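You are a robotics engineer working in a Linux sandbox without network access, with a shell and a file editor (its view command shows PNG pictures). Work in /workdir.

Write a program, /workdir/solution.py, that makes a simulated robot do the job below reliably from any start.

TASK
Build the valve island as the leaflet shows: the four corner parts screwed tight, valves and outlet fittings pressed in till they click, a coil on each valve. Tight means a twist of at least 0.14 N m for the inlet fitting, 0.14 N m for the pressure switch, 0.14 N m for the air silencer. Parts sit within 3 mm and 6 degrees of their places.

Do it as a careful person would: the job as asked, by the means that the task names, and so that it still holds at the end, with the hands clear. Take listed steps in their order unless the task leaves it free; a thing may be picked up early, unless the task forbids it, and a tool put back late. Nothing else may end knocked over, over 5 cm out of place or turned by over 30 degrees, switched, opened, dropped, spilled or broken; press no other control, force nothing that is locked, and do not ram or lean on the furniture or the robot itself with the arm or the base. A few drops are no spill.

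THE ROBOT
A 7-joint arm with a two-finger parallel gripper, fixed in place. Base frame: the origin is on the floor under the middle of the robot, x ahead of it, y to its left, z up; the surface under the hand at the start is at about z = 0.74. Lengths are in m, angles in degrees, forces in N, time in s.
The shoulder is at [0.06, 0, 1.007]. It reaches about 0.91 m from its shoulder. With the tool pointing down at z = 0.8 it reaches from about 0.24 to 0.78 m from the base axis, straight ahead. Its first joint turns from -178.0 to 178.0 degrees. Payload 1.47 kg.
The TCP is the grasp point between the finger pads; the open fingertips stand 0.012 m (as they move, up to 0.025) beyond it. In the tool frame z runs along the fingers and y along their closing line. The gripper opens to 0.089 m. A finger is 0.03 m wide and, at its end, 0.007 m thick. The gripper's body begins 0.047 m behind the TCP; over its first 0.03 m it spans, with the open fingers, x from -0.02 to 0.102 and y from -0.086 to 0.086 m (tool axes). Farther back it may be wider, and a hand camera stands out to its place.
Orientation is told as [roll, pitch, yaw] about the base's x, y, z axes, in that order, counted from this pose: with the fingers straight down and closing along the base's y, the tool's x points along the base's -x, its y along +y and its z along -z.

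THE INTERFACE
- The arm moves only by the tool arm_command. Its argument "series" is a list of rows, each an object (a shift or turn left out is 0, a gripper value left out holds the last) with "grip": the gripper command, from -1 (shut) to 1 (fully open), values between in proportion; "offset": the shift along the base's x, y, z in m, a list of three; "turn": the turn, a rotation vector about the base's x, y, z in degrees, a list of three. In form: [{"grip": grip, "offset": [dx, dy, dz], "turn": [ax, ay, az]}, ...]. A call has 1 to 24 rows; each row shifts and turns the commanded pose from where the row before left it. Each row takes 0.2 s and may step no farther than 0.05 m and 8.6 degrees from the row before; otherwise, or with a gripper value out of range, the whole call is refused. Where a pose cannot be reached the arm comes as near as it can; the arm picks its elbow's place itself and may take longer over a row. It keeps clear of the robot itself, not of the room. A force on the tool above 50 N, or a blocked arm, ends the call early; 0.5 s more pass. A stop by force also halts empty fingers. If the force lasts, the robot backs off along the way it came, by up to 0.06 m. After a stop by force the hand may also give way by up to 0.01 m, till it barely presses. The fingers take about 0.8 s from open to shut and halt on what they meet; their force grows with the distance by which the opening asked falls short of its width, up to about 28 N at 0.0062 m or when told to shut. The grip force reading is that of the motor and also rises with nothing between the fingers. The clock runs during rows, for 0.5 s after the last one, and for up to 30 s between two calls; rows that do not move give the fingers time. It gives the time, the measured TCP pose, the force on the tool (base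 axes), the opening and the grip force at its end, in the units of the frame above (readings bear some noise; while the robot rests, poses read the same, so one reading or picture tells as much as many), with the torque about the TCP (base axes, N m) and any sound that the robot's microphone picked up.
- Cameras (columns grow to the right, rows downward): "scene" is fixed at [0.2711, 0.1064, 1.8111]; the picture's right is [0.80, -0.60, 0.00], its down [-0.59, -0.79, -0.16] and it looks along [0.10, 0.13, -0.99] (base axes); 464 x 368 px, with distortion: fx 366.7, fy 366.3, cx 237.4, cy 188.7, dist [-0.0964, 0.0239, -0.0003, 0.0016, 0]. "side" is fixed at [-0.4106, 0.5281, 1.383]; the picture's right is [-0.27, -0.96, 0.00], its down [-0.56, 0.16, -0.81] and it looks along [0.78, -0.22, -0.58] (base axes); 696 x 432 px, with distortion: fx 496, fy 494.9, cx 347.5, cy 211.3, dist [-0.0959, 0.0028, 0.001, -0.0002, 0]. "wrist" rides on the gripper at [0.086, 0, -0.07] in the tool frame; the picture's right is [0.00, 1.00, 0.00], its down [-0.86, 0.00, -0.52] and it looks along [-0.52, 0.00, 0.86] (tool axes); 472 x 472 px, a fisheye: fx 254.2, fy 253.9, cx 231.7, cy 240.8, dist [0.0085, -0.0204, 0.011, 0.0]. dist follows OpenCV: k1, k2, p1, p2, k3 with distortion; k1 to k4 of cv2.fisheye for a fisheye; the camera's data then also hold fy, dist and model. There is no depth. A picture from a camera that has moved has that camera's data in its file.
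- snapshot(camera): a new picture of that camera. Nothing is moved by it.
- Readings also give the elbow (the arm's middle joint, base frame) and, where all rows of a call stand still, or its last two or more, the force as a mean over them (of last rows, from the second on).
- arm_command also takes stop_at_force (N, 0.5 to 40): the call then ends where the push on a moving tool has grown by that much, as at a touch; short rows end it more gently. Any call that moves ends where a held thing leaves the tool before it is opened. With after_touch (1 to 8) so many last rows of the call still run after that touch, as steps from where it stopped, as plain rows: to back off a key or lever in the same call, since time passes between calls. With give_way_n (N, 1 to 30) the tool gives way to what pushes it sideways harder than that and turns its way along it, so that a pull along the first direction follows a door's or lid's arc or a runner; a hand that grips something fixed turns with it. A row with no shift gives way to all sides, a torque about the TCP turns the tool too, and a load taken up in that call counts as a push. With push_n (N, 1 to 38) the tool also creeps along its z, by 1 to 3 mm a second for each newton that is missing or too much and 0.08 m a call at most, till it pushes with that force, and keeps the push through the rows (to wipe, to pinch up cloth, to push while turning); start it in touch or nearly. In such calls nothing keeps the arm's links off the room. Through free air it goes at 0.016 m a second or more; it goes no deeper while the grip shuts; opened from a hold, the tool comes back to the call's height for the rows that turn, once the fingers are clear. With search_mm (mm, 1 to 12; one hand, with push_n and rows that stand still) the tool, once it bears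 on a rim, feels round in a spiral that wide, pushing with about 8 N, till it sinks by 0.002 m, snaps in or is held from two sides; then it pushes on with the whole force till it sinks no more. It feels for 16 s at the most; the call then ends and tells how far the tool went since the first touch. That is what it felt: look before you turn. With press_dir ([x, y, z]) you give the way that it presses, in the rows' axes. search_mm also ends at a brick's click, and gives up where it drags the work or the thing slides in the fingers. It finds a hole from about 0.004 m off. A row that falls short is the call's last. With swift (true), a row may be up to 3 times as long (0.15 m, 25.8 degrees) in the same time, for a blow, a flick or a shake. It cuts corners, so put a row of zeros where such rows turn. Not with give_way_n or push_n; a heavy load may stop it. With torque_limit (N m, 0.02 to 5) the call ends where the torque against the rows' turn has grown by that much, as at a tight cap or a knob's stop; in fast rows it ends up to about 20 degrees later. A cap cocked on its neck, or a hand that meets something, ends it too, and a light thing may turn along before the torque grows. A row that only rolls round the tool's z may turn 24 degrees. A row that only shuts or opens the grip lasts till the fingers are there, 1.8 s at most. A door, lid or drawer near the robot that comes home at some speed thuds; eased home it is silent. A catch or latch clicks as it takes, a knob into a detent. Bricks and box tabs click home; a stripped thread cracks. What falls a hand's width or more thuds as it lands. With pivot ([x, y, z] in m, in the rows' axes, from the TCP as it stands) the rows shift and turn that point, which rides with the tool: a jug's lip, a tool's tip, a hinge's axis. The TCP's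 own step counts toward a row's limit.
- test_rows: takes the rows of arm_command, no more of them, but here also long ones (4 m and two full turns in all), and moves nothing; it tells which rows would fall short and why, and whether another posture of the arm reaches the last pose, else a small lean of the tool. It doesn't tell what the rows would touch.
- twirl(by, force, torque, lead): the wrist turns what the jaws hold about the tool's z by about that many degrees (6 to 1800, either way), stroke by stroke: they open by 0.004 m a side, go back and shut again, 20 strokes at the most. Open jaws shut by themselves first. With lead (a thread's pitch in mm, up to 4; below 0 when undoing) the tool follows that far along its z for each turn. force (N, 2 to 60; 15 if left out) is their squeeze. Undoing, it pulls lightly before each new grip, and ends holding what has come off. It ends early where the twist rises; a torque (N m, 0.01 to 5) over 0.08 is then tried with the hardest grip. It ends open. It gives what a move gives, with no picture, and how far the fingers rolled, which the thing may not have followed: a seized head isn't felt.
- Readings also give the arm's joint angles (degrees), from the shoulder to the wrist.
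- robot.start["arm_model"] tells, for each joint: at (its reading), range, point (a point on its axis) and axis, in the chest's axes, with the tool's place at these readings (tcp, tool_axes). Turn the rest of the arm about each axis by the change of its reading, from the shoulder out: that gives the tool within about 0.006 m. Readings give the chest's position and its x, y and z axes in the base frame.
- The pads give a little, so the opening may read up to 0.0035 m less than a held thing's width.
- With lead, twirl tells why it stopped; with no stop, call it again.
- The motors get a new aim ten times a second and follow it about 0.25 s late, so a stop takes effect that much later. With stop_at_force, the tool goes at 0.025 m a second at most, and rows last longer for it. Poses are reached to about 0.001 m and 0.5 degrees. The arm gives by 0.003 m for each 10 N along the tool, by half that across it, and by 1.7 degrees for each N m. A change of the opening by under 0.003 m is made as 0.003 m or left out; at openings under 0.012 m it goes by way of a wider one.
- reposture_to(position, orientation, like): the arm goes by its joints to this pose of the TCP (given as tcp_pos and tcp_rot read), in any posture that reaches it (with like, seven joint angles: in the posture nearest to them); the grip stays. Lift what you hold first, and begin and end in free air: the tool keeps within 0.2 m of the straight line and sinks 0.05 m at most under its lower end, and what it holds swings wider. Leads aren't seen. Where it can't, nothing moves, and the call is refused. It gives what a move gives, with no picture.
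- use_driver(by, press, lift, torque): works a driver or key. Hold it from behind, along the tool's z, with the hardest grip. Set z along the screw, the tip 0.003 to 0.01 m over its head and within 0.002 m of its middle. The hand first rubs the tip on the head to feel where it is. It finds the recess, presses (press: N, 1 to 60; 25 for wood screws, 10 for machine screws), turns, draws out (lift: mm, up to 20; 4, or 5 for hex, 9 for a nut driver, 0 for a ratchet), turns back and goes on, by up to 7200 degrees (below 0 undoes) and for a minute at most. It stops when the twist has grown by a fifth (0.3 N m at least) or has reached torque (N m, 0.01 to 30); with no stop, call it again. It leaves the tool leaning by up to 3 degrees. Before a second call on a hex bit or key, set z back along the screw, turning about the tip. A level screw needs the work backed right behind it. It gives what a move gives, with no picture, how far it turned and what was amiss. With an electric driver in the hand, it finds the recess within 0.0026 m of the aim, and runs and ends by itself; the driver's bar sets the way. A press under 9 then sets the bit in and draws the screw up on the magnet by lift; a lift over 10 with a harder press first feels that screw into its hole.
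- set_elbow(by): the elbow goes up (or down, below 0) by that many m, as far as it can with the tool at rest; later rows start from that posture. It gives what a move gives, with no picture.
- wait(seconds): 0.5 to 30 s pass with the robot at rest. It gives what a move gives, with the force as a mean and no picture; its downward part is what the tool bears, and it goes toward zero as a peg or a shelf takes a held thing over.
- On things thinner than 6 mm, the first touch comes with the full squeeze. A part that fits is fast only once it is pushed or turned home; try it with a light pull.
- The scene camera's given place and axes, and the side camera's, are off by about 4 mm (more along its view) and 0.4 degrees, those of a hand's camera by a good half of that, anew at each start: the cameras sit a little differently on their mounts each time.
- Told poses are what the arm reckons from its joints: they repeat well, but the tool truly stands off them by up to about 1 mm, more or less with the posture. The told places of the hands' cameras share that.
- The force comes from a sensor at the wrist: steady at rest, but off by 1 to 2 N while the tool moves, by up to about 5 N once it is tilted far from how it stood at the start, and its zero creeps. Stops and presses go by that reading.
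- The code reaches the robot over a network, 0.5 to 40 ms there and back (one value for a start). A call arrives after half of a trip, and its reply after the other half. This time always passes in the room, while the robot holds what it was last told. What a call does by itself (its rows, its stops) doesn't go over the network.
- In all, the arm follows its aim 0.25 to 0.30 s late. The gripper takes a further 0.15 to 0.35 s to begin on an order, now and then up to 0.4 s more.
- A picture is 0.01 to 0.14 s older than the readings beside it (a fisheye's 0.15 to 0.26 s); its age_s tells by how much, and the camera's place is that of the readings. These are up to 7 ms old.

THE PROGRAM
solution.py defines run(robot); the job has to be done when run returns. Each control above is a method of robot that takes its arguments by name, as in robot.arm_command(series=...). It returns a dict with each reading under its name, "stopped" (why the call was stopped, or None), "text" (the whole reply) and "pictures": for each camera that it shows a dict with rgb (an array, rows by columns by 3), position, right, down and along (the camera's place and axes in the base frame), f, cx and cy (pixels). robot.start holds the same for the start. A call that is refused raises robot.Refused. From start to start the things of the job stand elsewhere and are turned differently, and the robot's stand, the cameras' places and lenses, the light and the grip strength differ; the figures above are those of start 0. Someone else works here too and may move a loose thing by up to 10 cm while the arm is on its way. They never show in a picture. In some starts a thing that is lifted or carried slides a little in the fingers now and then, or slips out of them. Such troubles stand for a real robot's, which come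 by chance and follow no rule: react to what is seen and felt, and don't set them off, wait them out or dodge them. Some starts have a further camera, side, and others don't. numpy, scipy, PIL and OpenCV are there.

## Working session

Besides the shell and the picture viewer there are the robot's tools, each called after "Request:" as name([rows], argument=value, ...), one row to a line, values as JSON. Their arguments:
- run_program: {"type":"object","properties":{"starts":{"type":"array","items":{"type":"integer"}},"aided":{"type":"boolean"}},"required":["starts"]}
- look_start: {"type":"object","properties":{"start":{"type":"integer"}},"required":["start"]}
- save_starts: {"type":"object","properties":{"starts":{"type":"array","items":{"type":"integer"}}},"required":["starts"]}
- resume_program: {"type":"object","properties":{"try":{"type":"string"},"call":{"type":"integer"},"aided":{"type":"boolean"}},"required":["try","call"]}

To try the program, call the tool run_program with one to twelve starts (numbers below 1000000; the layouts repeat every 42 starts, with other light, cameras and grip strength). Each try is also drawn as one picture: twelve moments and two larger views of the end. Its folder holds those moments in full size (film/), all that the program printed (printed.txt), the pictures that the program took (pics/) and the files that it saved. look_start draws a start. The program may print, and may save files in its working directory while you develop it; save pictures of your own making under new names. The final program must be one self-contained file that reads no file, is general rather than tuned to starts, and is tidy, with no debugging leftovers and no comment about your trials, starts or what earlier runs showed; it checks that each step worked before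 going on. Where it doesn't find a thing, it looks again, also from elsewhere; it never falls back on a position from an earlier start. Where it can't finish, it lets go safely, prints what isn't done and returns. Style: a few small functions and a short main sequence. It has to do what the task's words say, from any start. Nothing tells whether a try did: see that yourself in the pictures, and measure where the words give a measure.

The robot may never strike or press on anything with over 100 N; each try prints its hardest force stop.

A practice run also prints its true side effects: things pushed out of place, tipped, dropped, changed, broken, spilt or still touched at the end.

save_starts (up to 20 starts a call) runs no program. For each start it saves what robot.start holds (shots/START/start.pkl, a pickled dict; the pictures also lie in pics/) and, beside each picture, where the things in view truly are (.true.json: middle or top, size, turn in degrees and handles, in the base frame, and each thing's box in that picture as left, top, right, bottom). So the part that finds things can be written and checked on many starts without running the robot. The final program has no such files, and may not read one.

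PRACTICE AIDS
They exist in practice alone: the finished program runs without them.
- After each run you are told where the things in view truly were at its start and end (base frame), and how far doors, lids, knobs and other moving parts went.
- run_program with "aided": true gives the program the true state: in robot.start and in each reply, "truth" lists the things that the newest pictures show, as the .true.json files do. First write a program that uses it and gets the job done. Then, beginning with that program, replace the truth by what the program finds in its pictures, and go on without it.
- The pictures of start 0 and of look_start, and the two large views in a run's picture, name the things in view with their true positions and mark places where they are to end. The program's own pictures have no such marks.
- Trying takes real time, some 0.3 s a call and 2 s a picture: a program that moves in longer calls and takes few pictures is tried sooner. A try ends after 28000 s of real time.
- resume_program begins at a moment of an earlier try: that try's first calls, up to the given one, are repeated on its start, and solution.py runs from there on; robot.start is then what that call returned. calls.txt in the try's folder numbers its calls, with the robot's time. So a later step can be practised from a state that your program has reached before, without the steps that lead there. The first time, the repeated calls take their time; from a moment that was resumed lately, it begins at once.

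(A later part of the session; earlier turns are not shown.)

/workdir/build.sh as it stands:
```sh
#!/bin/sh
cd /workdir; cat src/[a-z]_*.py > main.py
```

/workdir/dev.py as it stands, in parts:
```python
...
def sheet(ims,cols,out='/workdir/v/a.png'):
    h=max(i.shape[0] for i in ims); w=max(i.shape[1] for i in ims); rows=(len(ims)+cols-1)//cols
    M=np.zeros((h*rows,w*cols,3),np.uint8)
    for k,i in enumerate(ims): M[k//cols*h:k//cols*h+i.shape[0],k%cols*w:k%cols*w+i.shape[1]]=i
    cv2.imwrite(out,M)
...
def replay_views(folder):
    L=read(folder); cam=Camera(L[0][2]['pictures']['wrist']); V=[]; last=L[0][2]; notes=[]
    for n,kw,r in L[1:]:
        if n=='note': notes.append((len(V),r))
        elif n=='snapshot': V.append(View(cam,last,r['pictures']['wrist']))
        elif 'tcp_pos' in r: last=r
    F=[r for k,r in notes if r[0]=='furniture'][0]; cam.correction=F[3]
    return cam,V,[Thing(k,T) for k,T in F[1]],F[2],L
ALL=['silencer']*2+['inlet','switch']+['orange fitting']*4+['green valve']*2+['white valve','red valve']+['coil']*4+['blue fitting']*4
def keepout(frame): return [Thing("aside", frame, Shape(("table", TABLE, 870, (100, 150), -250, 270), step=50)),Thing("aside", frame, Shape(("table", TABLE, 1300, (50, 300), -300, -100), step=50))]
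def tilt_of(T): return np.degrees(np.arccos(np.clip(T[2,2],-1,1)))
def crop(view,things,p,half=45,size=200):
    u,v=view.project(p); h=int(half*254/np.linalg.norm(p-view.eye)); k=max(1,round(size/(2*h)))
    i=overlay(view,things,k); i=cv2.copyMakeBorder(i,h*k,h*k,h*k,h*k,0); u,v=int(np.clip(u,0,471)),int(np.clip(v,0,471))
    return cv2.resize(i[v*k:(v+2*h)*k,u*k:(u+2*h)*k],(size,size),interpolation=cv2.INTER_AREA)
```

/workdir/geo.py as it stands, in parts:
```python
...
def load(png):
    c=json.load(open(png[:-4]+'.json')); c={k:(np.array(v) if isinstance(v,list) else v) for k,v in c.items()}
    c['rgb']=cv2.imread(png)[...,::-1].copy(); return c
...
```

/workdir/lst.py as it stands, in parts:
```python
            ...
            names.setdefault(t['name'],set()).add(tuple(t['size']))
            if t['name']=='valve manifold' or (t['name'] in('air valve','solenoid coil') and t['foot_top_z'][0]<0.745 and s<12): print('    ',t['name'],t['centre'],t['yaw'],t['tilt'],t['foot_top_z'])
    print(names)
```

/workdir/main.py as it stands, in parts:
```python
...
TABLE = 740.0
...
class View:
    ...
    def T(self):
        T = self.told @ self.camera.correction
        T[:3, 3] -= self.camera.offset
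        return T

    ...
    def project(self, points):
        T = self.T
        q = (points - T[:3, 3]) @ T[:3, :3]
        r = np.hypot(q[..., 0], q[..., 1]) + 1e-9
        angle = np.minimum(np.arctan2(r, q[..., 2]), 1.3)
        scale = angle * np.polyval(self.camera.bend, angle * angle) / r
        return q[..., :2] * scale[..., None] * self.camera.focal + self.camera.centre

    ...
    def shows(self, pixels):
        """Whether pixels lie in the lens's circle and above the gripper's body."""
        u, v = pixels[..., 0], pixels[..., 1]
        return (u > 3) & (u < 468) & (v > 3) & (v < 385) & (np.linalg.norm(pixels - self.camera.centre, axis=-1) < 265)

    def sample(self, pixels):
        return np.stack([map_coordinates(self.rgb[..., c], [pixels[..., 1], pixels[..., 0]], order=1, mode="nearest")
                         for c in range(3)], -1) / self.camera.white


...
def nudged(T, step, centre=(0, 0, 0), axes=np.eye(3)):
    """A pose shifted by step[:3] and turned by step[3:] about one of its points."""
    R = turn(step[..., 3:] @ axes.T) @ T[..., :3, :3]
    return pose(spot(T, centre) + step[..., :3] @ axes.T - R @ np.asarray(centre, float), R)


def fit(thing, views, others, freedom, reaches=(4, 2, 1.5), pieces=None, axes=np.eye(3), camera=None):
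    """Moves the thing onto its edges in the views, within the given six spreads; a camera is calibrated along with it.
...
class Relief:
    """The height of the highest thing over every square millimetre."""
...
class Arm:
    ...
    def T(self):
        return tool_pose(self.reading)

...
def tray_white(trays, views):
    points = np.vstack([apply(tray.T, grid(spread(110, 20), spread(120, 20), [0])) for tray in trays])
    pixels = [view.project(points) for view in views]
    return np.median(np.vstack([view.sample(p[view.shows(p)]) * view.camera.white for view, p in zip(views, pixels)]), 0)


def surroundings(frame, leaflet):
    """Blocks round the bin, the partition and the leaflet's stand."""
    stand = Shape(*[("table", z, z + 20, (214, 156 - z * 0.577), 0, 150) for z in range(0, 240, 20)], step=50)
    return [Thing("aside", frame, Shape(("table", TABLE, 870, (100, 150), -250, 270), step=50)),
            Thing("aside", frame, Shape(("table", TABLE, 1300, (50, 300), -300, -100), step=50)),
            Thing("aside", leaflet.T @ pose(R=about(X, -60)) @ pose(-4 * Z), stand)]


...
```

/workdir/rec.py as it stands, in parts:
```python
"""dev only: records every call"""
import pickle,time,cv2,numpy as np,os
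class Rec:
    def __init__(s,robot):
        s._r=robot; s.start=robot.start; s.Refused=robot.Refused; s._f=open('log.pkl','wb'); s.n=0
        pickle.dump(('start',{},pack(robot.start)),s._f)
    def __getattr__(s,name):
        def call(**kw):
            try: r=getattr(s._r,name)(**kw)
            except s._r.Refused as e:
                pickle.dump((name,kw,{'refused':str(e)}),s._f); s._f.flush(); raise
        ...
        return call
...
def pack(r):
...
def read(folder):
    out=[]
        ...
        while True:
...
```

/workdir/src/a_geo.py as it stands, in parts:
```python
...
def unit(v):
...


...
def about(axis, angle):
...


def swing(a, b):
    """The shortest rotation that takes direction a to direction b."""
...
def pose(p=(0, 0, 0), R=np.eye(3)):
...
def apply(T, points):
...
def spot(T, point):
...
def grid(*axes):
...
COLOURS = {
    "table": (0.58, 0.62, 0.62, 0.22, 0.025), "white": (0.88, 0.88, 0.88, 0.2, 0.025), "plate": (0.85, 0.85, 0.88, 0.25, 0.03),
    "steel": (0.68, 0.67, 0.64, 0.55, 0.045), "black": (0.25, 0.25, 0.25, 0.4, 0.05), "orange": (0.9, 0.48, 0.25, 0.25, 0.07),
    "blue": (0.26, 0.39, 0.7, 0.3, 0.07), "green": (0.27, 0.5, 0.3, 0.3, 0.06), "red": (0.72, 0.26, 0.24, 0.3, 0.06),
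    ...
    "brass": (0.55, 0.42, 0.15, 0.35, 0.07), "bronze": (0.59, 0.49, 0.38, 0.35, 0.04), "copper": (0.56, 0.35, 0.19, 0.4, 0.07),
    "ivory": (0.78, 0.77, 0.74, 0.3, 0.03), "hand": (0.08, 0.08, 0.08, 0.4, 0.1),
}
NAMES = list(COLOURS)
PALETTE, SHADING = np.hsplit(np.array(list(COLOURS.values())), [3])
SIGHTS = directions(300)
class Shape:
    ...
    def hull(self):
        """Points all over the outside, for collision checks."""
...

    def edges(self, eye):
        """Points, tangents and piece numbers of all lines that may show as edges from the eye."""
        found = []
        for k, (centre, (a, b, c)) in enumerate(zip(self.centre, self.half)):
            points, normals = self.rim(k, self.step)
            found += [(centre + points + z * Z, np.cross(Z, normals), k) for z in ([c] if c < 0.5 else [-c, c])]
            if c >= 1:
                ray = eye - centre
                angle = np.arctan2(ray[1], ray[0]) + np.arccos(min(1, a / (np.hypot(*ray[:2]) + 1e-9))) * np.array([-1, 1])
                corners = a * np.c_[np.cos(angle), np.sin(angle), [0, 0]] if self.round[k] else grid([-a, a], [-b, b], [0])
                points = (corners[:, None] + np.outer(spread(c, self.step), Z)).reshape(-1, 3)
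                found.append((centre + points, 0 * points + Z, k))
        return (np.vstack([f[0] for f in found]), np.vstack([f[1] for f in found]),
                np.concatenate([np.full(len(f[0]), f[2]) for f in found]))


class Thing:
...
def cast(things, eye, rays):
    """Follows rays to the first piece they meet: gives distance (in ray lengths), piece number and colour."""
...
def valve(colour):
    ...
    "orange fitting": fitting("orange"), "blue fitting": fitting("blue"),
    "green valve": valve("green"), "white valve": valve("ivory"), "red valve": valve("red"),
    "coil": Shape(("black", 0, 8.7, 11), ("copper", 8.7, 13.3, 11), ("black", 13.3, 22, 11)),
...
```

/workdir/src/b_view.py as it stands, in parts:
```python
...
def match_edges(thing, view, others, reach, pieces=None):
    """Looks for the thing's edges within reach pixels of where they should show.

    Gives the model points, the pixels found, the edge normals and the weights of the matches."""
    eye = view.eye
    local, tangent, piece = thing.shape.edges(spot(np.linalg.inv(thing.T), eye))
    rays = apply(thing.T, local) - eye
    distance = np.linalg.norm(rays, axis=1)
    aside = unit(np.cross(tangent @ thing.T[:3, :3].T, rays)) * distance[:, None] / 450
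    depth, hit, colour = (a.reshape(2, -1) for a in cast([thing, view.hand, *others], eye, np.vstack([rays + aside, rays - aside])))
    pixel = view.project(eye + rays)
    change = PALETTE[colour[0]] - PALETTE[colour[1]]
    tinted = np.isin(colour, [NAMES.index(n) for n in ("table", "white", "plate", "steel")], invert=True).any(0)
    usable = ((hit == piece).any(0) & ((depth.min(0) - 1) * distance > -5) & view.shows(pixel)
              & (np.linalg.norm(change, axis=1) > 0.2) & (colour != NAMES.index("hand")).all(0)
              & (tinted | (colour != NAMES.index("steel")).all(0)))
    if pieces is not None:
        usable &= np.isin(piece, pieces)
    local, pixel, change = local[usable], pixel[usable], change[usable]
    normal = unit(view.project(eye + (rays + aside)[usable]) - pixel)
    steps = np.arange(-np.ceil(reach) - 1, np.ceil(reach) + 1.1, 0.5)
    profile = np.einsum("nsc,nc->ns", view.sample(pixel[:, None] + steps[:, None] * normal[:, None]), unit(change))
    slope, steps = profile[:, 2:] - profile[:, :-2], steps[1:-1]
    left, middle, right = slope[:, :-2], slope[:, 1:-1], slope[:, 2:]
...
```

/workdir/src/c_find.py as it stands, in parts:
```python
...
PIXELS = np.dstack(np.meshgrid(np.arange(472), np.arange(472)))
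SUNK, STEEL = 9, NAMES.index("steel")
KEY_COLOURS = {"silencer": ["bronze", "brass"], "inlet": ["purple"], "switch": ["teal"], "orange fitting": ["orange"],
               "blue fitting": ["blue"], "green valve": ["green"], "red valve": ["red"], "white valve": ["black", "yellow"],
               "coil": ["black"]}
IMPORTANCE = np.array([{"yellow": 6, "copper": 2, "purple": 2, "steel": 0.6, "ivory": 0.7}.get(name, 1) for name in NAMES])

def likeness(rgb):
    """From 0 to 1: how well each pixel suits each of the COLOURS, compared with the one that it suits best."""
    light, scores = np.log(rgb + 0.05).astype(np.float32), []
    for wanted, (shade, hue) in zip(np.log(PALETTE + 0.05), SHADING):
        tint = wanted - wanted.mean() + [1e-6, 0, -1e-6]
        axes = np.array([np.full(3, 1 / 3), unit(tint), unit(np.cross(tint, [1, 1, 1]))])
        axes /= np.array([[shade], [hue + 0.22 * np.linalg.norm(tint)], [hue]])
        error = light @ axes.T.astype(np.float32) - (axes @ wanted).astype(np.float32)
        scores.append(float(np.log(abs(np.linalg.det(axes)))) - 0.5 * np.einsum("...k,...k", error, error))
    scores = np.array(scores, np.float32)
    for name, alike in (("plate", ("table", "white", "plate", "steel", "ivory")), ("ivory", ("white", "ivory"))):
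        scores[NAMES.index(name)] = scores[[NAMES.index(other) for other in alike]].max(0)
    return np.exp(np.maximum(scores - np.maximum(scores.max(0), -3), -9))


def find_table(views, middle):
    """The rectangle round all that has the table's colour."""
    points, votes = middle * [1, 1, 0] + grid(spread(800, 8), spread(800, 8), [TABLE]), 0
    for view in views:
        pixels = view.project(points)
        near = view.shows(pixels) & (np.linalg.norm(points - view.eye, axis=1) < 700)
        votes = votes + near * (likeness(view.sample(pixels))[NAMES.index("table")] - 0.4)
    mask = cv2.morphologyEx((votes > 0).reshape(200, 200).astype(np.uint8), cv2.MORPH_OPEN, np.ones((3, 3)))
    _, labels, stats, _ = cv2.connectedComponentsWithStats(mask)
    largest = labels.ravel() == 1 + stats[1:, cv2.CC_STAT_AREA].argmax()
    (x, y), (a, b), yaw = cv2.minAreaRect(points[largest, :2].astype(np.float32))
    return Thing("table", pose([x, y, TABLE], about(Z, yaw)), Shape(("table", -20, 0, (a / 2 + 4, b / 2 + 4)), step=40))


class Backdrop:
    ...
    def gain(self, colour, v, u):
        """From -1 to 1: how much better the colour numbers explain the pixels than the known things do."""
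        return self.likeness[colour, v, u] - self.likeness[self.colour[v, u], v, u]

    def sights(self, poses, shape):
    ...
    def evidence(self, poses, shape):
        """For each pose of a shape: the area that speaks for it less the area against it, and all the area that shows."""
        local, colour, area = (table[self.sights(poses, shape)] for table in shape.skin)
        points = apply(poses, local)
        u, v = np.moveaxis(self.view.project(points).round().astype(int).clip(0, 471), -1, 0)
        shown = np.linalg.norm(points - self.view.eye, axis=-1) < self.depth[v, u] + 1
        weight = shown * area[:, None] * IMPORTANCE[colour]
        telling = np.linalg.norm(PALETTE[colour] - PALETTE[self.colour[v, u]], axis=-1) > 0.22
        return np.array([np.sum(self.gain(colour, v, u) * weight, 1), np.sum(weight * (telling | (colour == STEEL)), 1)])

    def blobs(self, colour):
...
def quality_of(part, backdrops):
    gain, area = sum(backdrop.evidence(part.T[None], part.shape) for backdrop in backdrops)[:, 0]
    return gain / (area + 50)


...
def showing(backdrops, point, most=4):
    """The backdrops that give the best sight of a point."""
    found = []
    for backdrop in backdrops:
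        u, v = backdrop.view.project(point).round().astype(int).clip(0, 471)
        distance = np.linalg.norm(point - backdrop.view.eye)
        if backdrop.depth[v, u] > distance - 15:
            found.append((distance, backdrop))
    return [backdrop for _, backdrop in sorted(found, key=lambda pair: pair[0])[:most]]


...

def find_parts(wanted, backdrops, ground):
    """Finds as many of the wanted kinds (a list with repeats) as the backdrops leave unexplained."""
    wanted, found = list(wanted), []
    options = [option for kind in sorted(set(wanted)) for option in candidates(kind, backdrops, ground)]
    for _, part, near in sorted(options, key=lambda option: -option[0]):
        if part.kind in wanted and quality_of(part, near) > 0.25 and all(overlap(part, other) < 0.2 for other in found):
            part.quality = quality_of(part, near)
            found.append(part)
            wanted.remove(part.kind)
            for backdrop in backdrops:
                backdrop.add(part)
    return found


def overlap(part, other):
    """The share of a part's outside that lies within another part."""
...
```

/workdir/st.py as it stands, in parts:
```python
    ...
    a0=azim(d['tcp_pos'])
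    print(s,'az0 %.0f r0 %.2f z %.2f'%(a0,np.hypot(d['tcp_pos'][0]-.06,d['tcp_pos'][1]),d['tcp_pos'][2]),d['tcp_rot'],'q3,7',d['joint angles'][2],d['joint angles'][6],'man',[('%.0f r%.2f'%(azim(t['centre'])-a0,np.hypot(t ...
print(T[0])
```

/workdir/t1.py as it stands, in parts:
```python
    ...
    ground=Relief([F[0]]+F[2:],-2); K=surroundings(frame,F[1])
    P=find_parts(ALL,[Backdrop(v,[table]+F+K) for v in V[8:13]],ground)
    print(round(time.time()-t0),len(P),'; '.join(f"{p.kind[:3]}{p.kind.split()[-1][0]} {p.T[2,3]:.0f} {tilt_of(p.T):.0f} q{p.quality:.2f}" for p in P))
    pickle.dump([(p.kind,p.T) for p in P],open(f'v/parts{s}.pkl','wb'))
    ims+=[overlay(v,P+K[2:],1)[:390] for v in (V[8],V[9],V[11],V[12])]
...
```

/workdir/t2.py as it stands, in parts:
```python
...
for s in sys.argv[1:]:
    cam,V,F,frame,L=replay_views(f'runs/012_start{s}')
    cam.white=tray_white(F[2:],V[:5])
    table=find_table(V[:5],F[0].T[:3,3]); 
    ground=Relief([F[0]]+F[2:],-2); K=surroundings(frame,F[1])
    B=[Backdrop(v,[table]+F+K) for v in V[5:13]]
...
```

View /workdir/v/a.png

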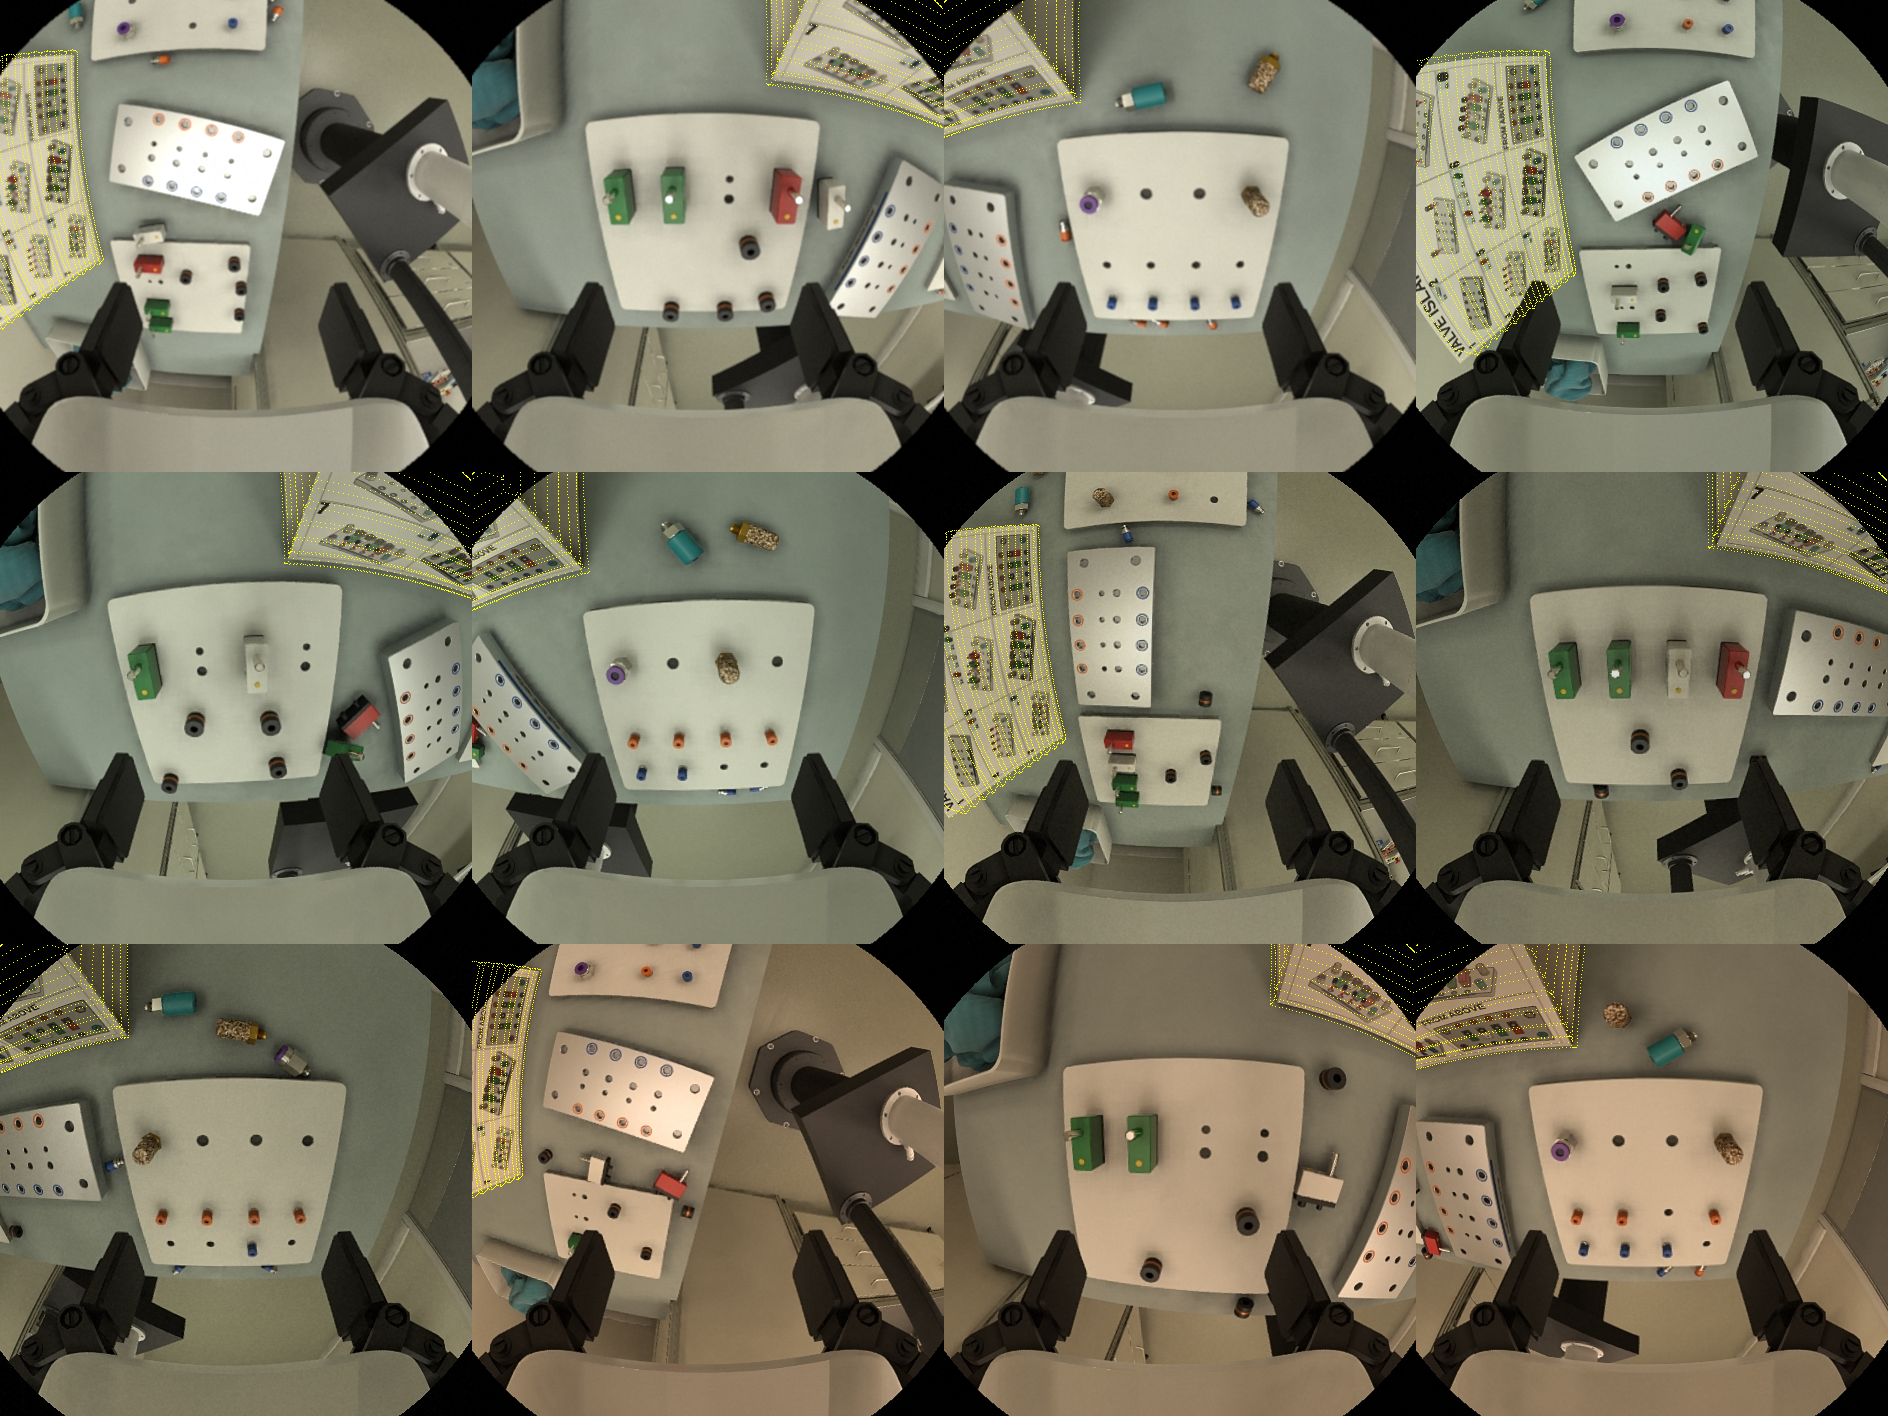

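```bash
cd /workdir && python3 - <<'E'
p='/workdir/src/c_find.py'; s=open(p).read()
s=s.replace('("ivory", ("white", "ivory"))','("ivory", ("white", "steel", "ivory"))')
s=s.replace("""        return np.array([np.sum(self.gain(colour, v, u) * weight, 1), np.sum(weight * (telling | (colour == STEEL)), 1)])
""","""        return np.array([np.sum(self.gain(colour, v, u) * weight, 1), np.sum(weight * (telling | (colour == STEEL)), 1), shown.mean(1)])
""").replace("the area that speaks for it less the area against it, and all the area that shows.","the area for it less the area against it, the area that can tell, and the share in sight.")
s=s.replace("""    gain, area = sum(backdrop.evidence(part.T[None], part.shape) for backdrop in backdrops)[:, 0]
    return gain / (area + 50)
""","""    gain, area, share = sum(backdrop.evidence(part.T[None], part.shape) for backdrop in backdrops)[:, 0]
    return min(1, gain / (area + 50)) * min(1, share / 0.6)
""")
open(p,'w').write(s)
p='/workdir/src/a_geo.py'; s=open(p).read()
s=s.replace('"ivory": (0.78, 0.77, 0.74, 0.3, 0.03)','"ivory": (0.8, 0.79, 0.75, 0.35, 0.03)')
open(p,'w').write(s)
E
sed -i 's/ground=Relief(\[F\[0\]\]+F\[2:\],-2); K=surroundings(frame,F\[1\])/K=surroundings(frame,F[1]); ground=Relief([F[0]]+F[2:]+K[2:],-2)/' t1.py t2.py
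./build.sh; python3 t2.py 0 1 5 7
```

```text
0 434 [175. 677. 756.] 0 0.98 1
0 427 [354. 493. 745.] 42 0.6 4
0 298 [326. 533. 769.] 81 0.49 2
1 480 [511. 295. 747.] 0 1 2
1 185 [418. 362. 783.] 86 0.63 2
1 147 [ 694. -188.  782.] 124 0.37 1
5 562 [694. 343. 785.] 121 0.67 1
5 394 [177. 599. 747.] 0 1 1
5 326 [140. 643. 756.] 0 0.85 1
7 954 [259. 566. 751.] 90 0.75 4
7 551 [275. 563. 742.] 29 0.68 4
7 524 [307. 599. 751.] 90 0.59 4
```

View /workdir/v/a.png

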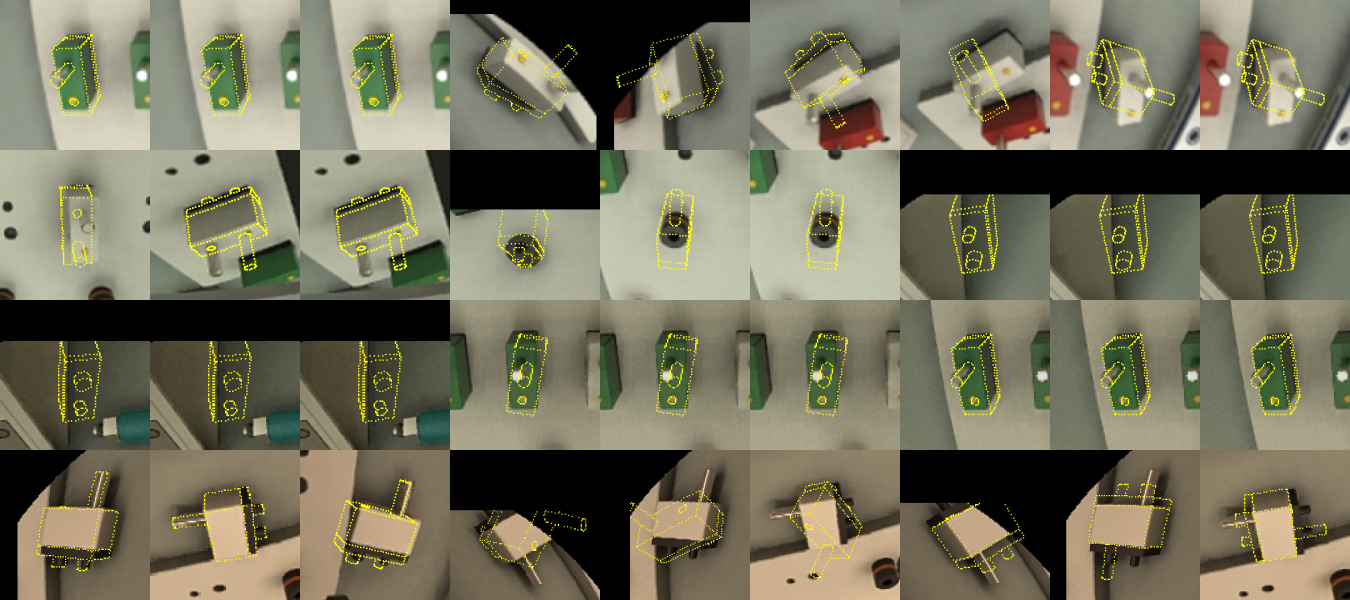

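```bash
cd /workdir && cat > t3.py <<'E'
from dev import *
def stats(name,c):
    c=np.array(c).reshape(-1,3); l=np.log(c+.05); m=np.median(l,0); print(name,len(c),(np.exp(m)-.05).round(2),'tint',(m-m.mean()).round(3),'shade pct',np.percentile(c.mean(1),[5,50,95]).round(2))
for s,T,yaw in ((0,(337,499,740),None),(1,(511,292,747),0),(5,(220,560,747),0),(7,(258,568,751),0)):
    cam,V,F,frame,L=replay_views(f'runs/012_start{s}')
    cam.white=tray_white(F[2:],V[:5]); K=surroundings(frame,F[1])
    t=min([t for t in L[0][2]['truth'] if t['name']=='air valve'],key=lambda t:np.linalg.norm(np.array(t['centre'][:2])*1e3-T[:2])); print(s,t)
    if t['tilt']<5:
        th=Thing('white valve',pose([t['centre'][0]*1e3,t['centre'][1]*1e3,t['foot_top_z'][0]*1e3],about(Z,t['yaw'])))
        for nm,P,n in (('top',grid([-6,6],[-8,0,22],[42.5]),Z),('side',grid([11],[-18,0,18],[22,29,36]),X),('side',grid([-11],[-18,0,18],[22,29,36]),-X),('end',grid([-5,5],[27],[22,29,36]),Y),('end',grid([-5,5],[-27],[22,29,36]),-Y)):
            W=apply(th.T,P); c=[v.sample(v.project(W)) for v in V[5:] if unit(v.eye-W[0])@(th.T[:3,:3]@n)>.3 and v.shows(v.project(W)).all() and (v.project(W)[:,1]<270).all()]
            if c: stats('  '+nm,c)
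    W=apply(K[2].T,grid([217,225,240,270],[60,100,140],[0])).reshape(4,3,3)
    for w in W: stats('  shadow',V[12].sample(V[12].project(w)))
E
python3 t3.py
```

```text
0 {'name': 'air valve', 'centre': [0.337, 0.501, 0.774], 'size': [0.022, 0.054, 0.069], 'yaw': -34.0, 'tilt': 0, 'foot_top_z': [0.74, 0.809]}
  top 6 [1.09 1.08 1.09] tint [ 0.002 -0.004  0.001] shade pct [0.9  1.09 1.11]
  side 9 [0.53 0.54 0.51] tint [ 0.004  0.019 -0.023] shade pct [0.51 0.53 0.56]
  side 9 [0.53 0.51 0.5 ] tint [ 0.026  0.001 -0.027] shade pct [0.43 0.51 0.62]
  end 6 [0.63 0.62 0.59] tint [ 0.023  0.012 -0.035] shade pct [0.56 0.61 0.69]
  shadow 3 [0.38 0.4  0.38] tint [-0.012  0.029 -0.017] shade pct [0.37 0.38 0.39]
  shadow 3 [0.4  0.42 0.4 ] tint [-0.018  0.031 -0.012] shade pct [0.41 0.41 0.43]
  shadow 3 [0.44 0.46 0.45] tint [-0.024  0.027 -0.004] shade pct [0.45 0.45 0.51]
  shadow 3 [0.56 0.59 0.57] tint [-0.026  0.024  0.002] shade pct [0.56 0.57 0.66]
1 {'name': 'air valve', 'centre': [0.512, 0.29, 0.781], 'size': [0.022, 0.054, 0.069], 'yaw': -88.0, 'tilt': 0, 'foot_top_z': [0.747, 0.816]}
  top 12 [0.89 0.88 0.87] tint [ 0.009  0.001 -0.01 ] shade pct [0.8  0.88 1.02]
  side 9 [0.6  0.6  0.56] tint [ 0.021  0.017 -0.038] shade pct [0.55 0.59 0.61]
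  shadow 3 [0.37 0.39 0.36] tint [-0.012  0.04  -0.028] shade pct [0.36 0.37 0.38]
  shadow 3 [0.4  0.42 0.38] tint [-0.006  0.038 -0.032] shade pct [0.4  0.4  0.42]
  shadow 3 [0.45 0.48 0.45] tint [-0.02   0.033 -0.013] shade pct [0.44 0.46 0.53]
  shadow 3 [0.57 0.61 0.59] tint [-0.029  0.026  0.003] shade pct [0.58 0.59 0.67]
5 {'name': 'air valve', 'centre': [0.221, 0.56, 0.781], 'size': [0.022, 0.054, 0.069], 'yaw': -45.0, 'tilt': 0, 'foot_top_z': [0.747, 0.816]}
  top 12 [0.93 0.92 0.93] tint [ 0.001 -0.003  0.002] shade pct [0.82 0.93 1.  ]
  side 9 [0.5  0.49 0.47] tint [ 0.021  0.012 -0.033] shade pct [0.45 0.49 0.52]
  shadow 3 [0.29 0.31 0.28] tint [-0.006  0.042 -0.037] shade pct [0.28 0.29 0.3 ]
  shadow 3 [0.36 0.38 0.36] tint [-0.01   0.037 -0.027] shade pct [0.36 0.37 0.37]
  shadow 3 [0.41 0.43 0.4 ] tint [-0.013  0.033 -0.021] shade pct [0.4  0.41 0.43]
  shadow 3 [0.48 0.5  0.49] tint [-0.022  0.024 -0.001] shade pct [0.49 0.49 0.55]
7 {'name': 'air valve', 'centre': [0.289, 0.584, 0.751], 'size': [0.022, 0.054, 0.069], 'yaw': 55.0, 'tilt': 90, 'foot_top_z': [0.74, 0.762]}
  shadow 3 [0.38 0.4  0.38] tint [-0.014  0.028 -0.014] shade pct [0.38 0.39 0.39]
  shadow 3 [0.4  0.42 0.4 ] tint [-0.009  0.029 -0.02 ] shade pct [0.4  0.41 0.43]
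  shadow 3 [0.44 0.46 0.45] tint [-0.016  0.025 -0.009] shade pct [0.44 0.45 0.46]
  shadow 3 [0.52 0.54 0.53] tint [-0.022  0.021  0.001] shade pct [0.53 0.53 0.54]
```

```bash
cd /workdir && python3 - <<'E'
p='/workdir/src/c_find.py'; s=open(p).read()
s=s.replace('''    for name, alike in (("plate", ("table", "white", "plate", "steel", "ivory")), ("ivory", ("white", "steel", "ivory"))):
        scores[NAMES.index(name)] = scores[[NAMES.index(other) for other in alike]].max(0)
''','''    scores[PLATE] = scores[NEUTRAL].max(0)
''').replace("SUNK, STEEL = 9, NAMES.index(\"steel\")\n","SUNK = 9\n")
s=s.replace("""        points = apply(poses, local)
        u, v""","""        points, colour = apply(poses, local), shape.lit(poses, local, colour)
        u, v""")
s=s.replace("""        return self.likeness[colour, v, u] - self.likeness[self.colour[v, u], v, u]
""","""        suited = self.likeness[colour, v, u]
        return suited - np.maximum(self.likeness[self.colour[v, u], v, u], 0.5 - suited)
""")
s=s.replace("""        telling = np.linalg.norm(PALETTE[colour] - PALETTE[self.colour[v, u]], axis=-1) > 0.22
""","""        telling = colour != self.colour[v, u]
""").replace("np.sum(weight * (telling | (colour == STEEL)), 1)","np.sum(weight * telling, 1)").replace(', "ivory": 0.7}','}')
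open(p,'w').write(s)
p='/workdir/src/a_geo.py'; s=open(p).read()
s=s.replace('''    "ivory": (0.8, 0.79, 0.75, 0.35, 0.03), "hand": (0.08''','''    "hand": (0.08''').replace('valve("ivory")','valve("shade")')
s=s.replace('''    "steel": (0.68, 0.67, 0.64, 0.55, 0.045), ''','''    "steel": (0.68, 0.67, 0.64, 0.5, 0.04), "shade": (0.54, 0.53, 0.5, 0.2, 0.03), ''').replace('"table": (0.58, 0.62, 0.62, 0.22, 0.025), "white": (0.88, 0.88, 0.88, 0.2, 0.025)','"table": (0.55, 0.585, 0.575, 0.26, 0.025), "white": (0.92, 0.92, 0.92, 0.18, 0.025)')
s=s.replace("PALETTE, SHADING =","NEUTRAL = _, WHITE, PLATE, STEEL, SHADE = list(range(5))\nPALETTE, SHADING =")
s=s.replace('''    def edges(self, eye):''','''    def lit(self, T, points, colour):
        """The colours of points on the shape at pose T: a white block is in shade except where it faces up."""
        if SHADE not in self.colour:
            return colour
        block = (self.colour == SHADE).argmax()
        normals = np.trunc((points - self.centre[block]) / self.half[block] * 1.001)
        return np.where((colour == SHADE) & (np.sum(normals * T[..., None, 2, :3], -1) > 0.5), WHITE, colour)

    def edges(self, eye):''')
open(p,'w').write(s)
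p='/workdir/src/c_find.py'; s=open(p).read()
s=s.replace("    scores[PLATE] = scores[NEUTRAL].max(0)\n","    scores[PLATE], scores[STEEL] = scores[NEUTRAL].max(0), scores[[STEEL, SHADE]].max(0)\n")
open(p,'w').write(s)
p='/workdir/src/b_view.py'; s=open(p).read()
s=s.replace("""    depth, hit, colour = (a.reshape(2, -1) for a in cast([thing, view.hand, *others], eye, np.vstack([rays + aside, rays - aside])))
""","""    pairs = np.vstack([rays + aside, rays - aside])
    depth, hit, colour = cast([thing, view.hand, *others], eye, pairs)
    colour = thing.shape.lit(thing.T, apply(np.linalg.inv(thing.T), eye + pairs * np.minimum(depth, 9)[:, None]), colour)
    depth, hit, colour = (a.reshape(2, -1) for a in (depth, hit, colour))
""").replace("""np.isin(colour, [NAMES.index(n) for n in ("table", "white", "plate", "steel")], invert=True).any(0)""","""np.isin(colour, NEUTRAL, invert=True).any(0)""").replace('''(colour != NAMES.index("steel"))''','(colour != STEEL)')
open(p,'w').write(s)
E
./build.sh; python3 t2.py 0 1 5 7
```

```text
0 415 [336. 500. 740.] 0 0.51 3
0 372 [336. 500. 740.] 0 0.49 3
0 327 [336. 500. 740.] 0 0.49 4
1 560 [511. 294. 747.] 0 0.67 2
5 254 [191. 230. 756.] 54 0.61 2
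5 171 [221. 559. 747.] 0 0.5 2
5 142 [ 46. 381. 772.] 96 0.47 2
7 936 [260. 567. 751.] 90 0.67 4
7 486 [311. 597. 751.] 90 0.47 2
7 398 [309. 598. 751.] 90 0.46 4
```

View /workdir/v/a.png

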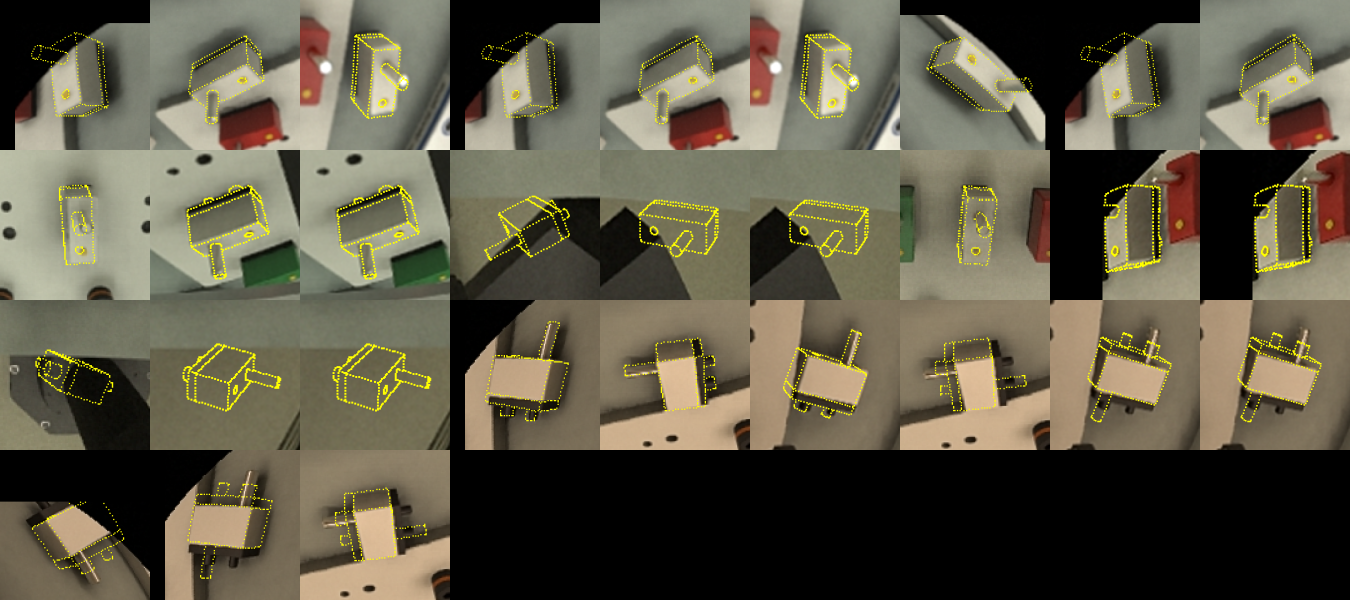

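```bash
cd /workdir && python3 - <<'E'
p='/workdir/src/c_find.py'; s=open(p).read()
s=s.replace("(a / 2 + 4, b / 2 + 4)","(a / 2 - 4, b / 2 - 4)")
s=s.replace('''            found.append((distance, backdrop))
''','''            found.append((distance, backdrop))
''')
s=s.replace("""        if part.kind in wanted and quality_of(part, near) > 0.25 and all(overlap(part, other) < 0.2 for other in found):
""","""        middle = spot(part.T, part.shape.centre.mean(0))
        if (part.kind in wanted and quality_of(part, near) > 0.25 and showing(near, middle * [1, 1, 0] + 757 * Z, 99)
                and all(overlap(part, other) < 0.2 for other in found)):
""") if 0 else s
s=s.replace("def find_parts(wanted, backdrops, ground):","def find_parts(wanted, backdrops, ground, table):")
s=s.replace("""        if part.kind in wanted and quality_of(part, near) > 0.25 and all(overlap(part, other) < 0.2 for other in found):
""","""        on_table = (np.abs(spot(np.linalg.inv(table.T) @ part.T, part.shape.centre.mean(0))) < table.shape.half[0])[:2].all()
        if part.kind in wanted and on_table and quality_of(part, near) > 0.25 and all(overlap(part, o) < 0.2 for o in found):
""")
open(p,'w').write(s)
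E
sed -i 's/for v in V\[8:13\]\],ground)/for v in V[5:13]],ground,table)/; s/P+K\[2:\]/P+[table]/' t1.py
./build.sh; python3 t1.py 0 1 5 7
```

```text
40 20 grev 747 5 q0.84; redv 747 0 q0.73; grev 747 8 q0.73; sils 752 90 q0.81; inli 747 0 q0.74; swis 752 90 q0.67; whiv 740 0 q0.51; sils 747 0 q0.63; coic 749 7 q0.56; coic 778 180 q0.56; coic 778 180 q0.54; bluf 747 0 q0.69; bluf 747 0 q0.67; bluf 747 0 q0.63; oraf 747 90 q0.60; bluf 747 0 q0.59; oraf 746 82 q0.54; oraf 747 90 q0.48; coic 747 0 q0.28; oraf 747 90 q0.39
26 20 grev 747 0 q0.86; grev 746 34 q0.85; redv 751 90 q0.75; swis 752 90 q0.84; sils 752 90 q0.84; whiv 747 0 q0.67; inli 747 0 q0.67; sils 747 0 q0.67; coic 778 180 q0.58; bluf 747 0 q0.78; coic 756 0 q0.50; coic 778 180 q0.56; bluf 747 0 q0.72; bluf 747 90 q0.74; coic 778 180 q0.45; oraf 747 0 q0.59; oraf 747 0 q0.55; oraf 747 0 q0.53; oraf 747 0 q0.54; bluf 747 90 q0.51
28 20 grev 747 2 q0.88; grev 746 6 q0.80; swis 752 90 q0.81; redv 748 9 q0.62; sils 752 90 q0.78; sils 747 0 q0.75; inli 750 85 q0.62; coic 756 0 q0.55; coic 755 101 q0.53; whiv 747 0 q0.53; bluf 747 90 q0.73; coic 778 180 q0.47; bluf 747 0 q0.64; oraf 747 0 q0.59; bluf 747 90 q0.52; oraf 747 0 q0.51; oraf 747 0 q0.51; oraf 747 0 q0.50; bluf 747 90 q0.48; coic 753 96 q0.31
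32 20 grev 747 0 q0.81; grev 746 3 q0.79; redv 757 98 q0.70; whiv 751 90 q0.67; swis 752 90 q0.85; inli 747 0 q0.76; sils 740 0 q0.81; sils 747 0 q0.66; coic 778 180 q0.58; coic 763 173 q0.54; bluf 747 0 q0.78; coic 751 85 q0.51; bluf 747 0 q0.75; bluf 747 90 q0.71; bluf 747 0 q0.69; coic 778 172 q0.46; oraf 747 0 q0.62; oraf 747 0 q0.54; oraf 747 0 q0.52; oraf 747 90 q0.46
```

```bash
cd /workdir && cat >> src/c_find.py <<'E'


def at_rest(part, ground):
    """The nearest pose in which the part rests squarely on the ground or in a hole."""
    up = part.T[2, :3]
    rests = np.vstack([X, -X, Y, -Y, Z] if "valve" in part.kind else [unit(up * [1, 1, 0]), Z, -Z])
    centre = part.shape.centre.mean(0)
    T = nudged(part.T, np.zeros(6), centre)
    T[:3, :3] = swing(T[:3, :3] @ rests[(rests @ up).argmax()], Z) @ T[:3, :3]
    T[:3, 3] += spot(part.T, centre) - spot(T, centre)
    gap = ground.gap(apply(T, part.shape.hull))
    T[2, 3] -= gap + (SUNK if T[2, 2] > 0.99 and T[2, 3] - gap > TABLE + SUNK and gap < -SUNK / 2 and part.kind != "coil" else 0)
    return T


def refine(part, views, others, ground):
    """Fits a part to its edges, at rest unless leaning suits them clearly better. Gives the share of edges found."""
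    resting, leaning = Thing(part.kind, at_rest(part, ground)), Thing(part.kind, part.T)
    square = fit(resting, views, others, (4, 4, 0.3, 0.3, 0.3, 10), (4, 2, 1.5))
    free = fit(leaning, views, others, (4, 4, 3, 8, 8, 10), (4, 2, 1.5))
    part.T = (leaning if free > 1.15 * square + 0.03 else resting).T
    if part.kind == "coil" and part.T[2, 2] < 0:
        part.T = part.T @ pose(22 * Z, about(X, 180))
    part.info = (square, free)
    return max(square, free)
E
./build.sh; cat > t2.py <<'E'
from dev import *
ims=[]; out={}
for s in sys.argv[1:]:
    cam,V,F,frame,L=replay_views(f'runs/012_start{s}')
    cam.white=tray_white(F[2:],V[:5]); K=surroundings(frame,F[1]); ground=Relief([F[0]]+F[2:]+K[2:],-2)
    P=[Thing(k,T) for k,T in pickle.load(open(f'v/parts{s}.pkl','rb'))]; truth=L[0][2]['truth']; txt=[]
    for p in P:
        c=spot(p.T,p.shape.centre.mean(0))
        near=sorted([v for v in V[5:] if v.shows(v.project(c)) and cast([v.hand],v.eye,(c-v.eye)[None])[1][0]<0],key=lambda v:np.linalg.norm(v.eye-c))[:4]
        q=refine(p,near,F+[o for o in P if o is not p],ground)
        mid=spot(p.T,[0,0,(p.shape.hull[:,2].max())/2]); t=min(truth,key=lambda t:np.linalg.norm(np.array(t['centre'])*1e3-mid)); e=mid-np.array(t['centre'])*1e3
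        txt.append(f"{p.kind[:3]}{p.kind.split()[-1][0]} {p.T[2,3]:.0f} {tilt_of(p.T):.0f} {p.info[0]:.2f}/{p.info[1]:.2f} {e.round() if np.linalg.norm(e)<15 else ''}")
        if np.linalg.norm(near[0].eye-c)<200 and p.kind in('inlet','switch','silencer'): ims.append(crop(near[0],[p],c,36,300)); ims.append(crop(near[0],[],c,36,300))
    print(s,'; '.join(txt)); pickle.dump([(p.kind,p.T) for p in P],open(f'v/fine{s}.pkl','wb'))
sheet(ims[:30],6)
E
python3 t2.py 0 1 5 7
```

```text
0 grev 747 0 0.58/0.52 [ 1. -0.  0.]; redv 747 0 0.47/0.52 [ 0. -1.  1.]; grev 747 0 0.38/0.43 [-2. -3.  0.]; sils 752 90 0.47/0.47 ; inli 745 3 0.62/0.94 ; swis 752 90 0.69/0.70 ; whiv 740 0 0.59/0.68 [-0. -0.  1.]; sils 743 1 0.37/0.53 ; coic 756 0 0.58/0.46 [ 0. -1. -0.]; coic 756 0 0.61/0.62 [ 1.  0. -0.]; coic 756 0 0.61/0.64 [ 0. -1. -0.]; bluf 747 0 0.69/0.72 [-0. -1.  1.]; bluf 747 0 0.69/0.72 [ 0. -1.  1.]; bluf 747 0 0.70/0.70 [-0.  0.  1.]; oraf 747 90 0.56/0.62 [ 2. -1.  0.]; bluf 747 0 0.62/0.63 [-1.  0.  1.]; oraf 747 90 0.56/0.59 ; oraf 747 90 0.58/0.65 [ 0. -1.  0.]; coic 756 0 0.64/0.37 [ 1.  0. -0.]; oraf 747 90 0.68/0.74 [ 0. -0. -0.]
1 grev 747 0 0.62/0.62 [-1. -0.  1.]; grev 745 33 0.12/0.56 [-0.  0.  0.]; redv 751 90 0.72/0.72 [-1.  1.  0.]; swis 752 90 0.73/0.72 ; sils 752 90 0.49/0.49 ; whiv 747 0 0.73/0.74 [-1.  0.  1.]; inli 745 2 0.68/0.88 ; sils 747 0 0.41/0.42 ; coic 756 0 0.62/0.63 [ 1. -0.  0.]; bluf 747 0 0.79/0.83 [-0.  0.  1.]; coic 756 0 0.56/0.59 [-0.  1. -0.]; coic 756 0 0.56/0.65 [ 0. -1.  0.]; bluf 747 0 0.74/0.77 [0. 0. 1.]; bluf 747 90 0.74/0.78 [1. 0. 0.]; coic 756 0 0.68/0.70 [0. 0. 0.]; oraf 747 0 0.75/0.77 [-0. -0.  1.]; oraf 747 0 0.80/0.82 [-1. -0.  1.]; oraf 747 0 0.73/0.77 ; oraf 747 0 0.81/0.79 [-0. -0.  1.]; bluf 747 90 0.70/0.75 [-0.  0. -0.]
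5 grev 747 0 0.64/0.66 [ 0. -0.  1.]; grev 747 0 0.64/0.67 [1. 0. 1.]; swis 752 90 0.62/0.64 ; redv 747 0 0.63/0.63 [ 1. -0.  1.]; sils 752 90 0.42/0.43 ; sils 744 2 0.49/0.60 ; inli 752 90 0.73/0.75 ; coic 756 0 0.53/0.53 [-1.  0. -0.]; coic 751 90 0.59/0.60 [1. 1. 0.]; whiv 747 0 0.73/0.74 [1. 0. 1.]; bluf 747 90 0.64/0.71 [ 1. -0. -0.]; coic 756 0 0.69/0.71 [ 0.  0. -0.]; bluf 747 0 0.73/0.75 [ 1. -0.  1.]; oraf 747 0 0.79/0.79 ; bluf 747 90 0.71/0.76 [-0. -1. -0.]; oraf 747 0 0.68/0.69 [1. 0. 1.]; oraf 747 0 0.77/0.78 [ 1. -0.  1.]; oraf 747 0 0.63/0.71 [ 1. -0.  1.]; bluf 747 90 0.74/0.78 [ 1. -0.  0.]; coic 751 90 0.72/0.72 [-0.  1. -0.]
7 grev 747 0 0.68/0.68 [1. 1. 0.]; grev 747 0 0.62/0.63 [ 1. -1.  1.]; redv 760 103 0.34/0.70 [ 1.  0. -1.]; whiv 751 90 0.72/0.72 [-0.  1.  0.]; swis 752 90 0.69/0.70 ; inli 745 1 0.56/0.88 ; sils 740 0 0.50/0.54 ; sils 744 3 0.51/0.62 ; coic 756 0 0.64/0.61 [ 2.  1. -0.]; coic 740 0 0.60/0.59 [-0.  0. -0.]; bluf 747 0 0.73/0.72 [0. 0. 1.]; coic 751 90 0.70/0.76 [1. 0. 0.]; bluf 747 0 0.81/0.82 [ 0. -0.  1.]; bluf 747 90 0.78/0.83 [ 1. -1.  0.]; bluf 747 0 0.83/0.83 [ 1. -1.  1.]; coic 756 0 0.58/0.61 [ 1.  1. -0.]; oraf 747 0 0.71/0.72 ; oraf 747 0 0.76/0.77 [0. 0. 1.]; oraf 747 0 0.75/0.76 [-0. -0.  1.]; oraf 747 90 0.71/0.81 [ 1.  0. -0.]
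```

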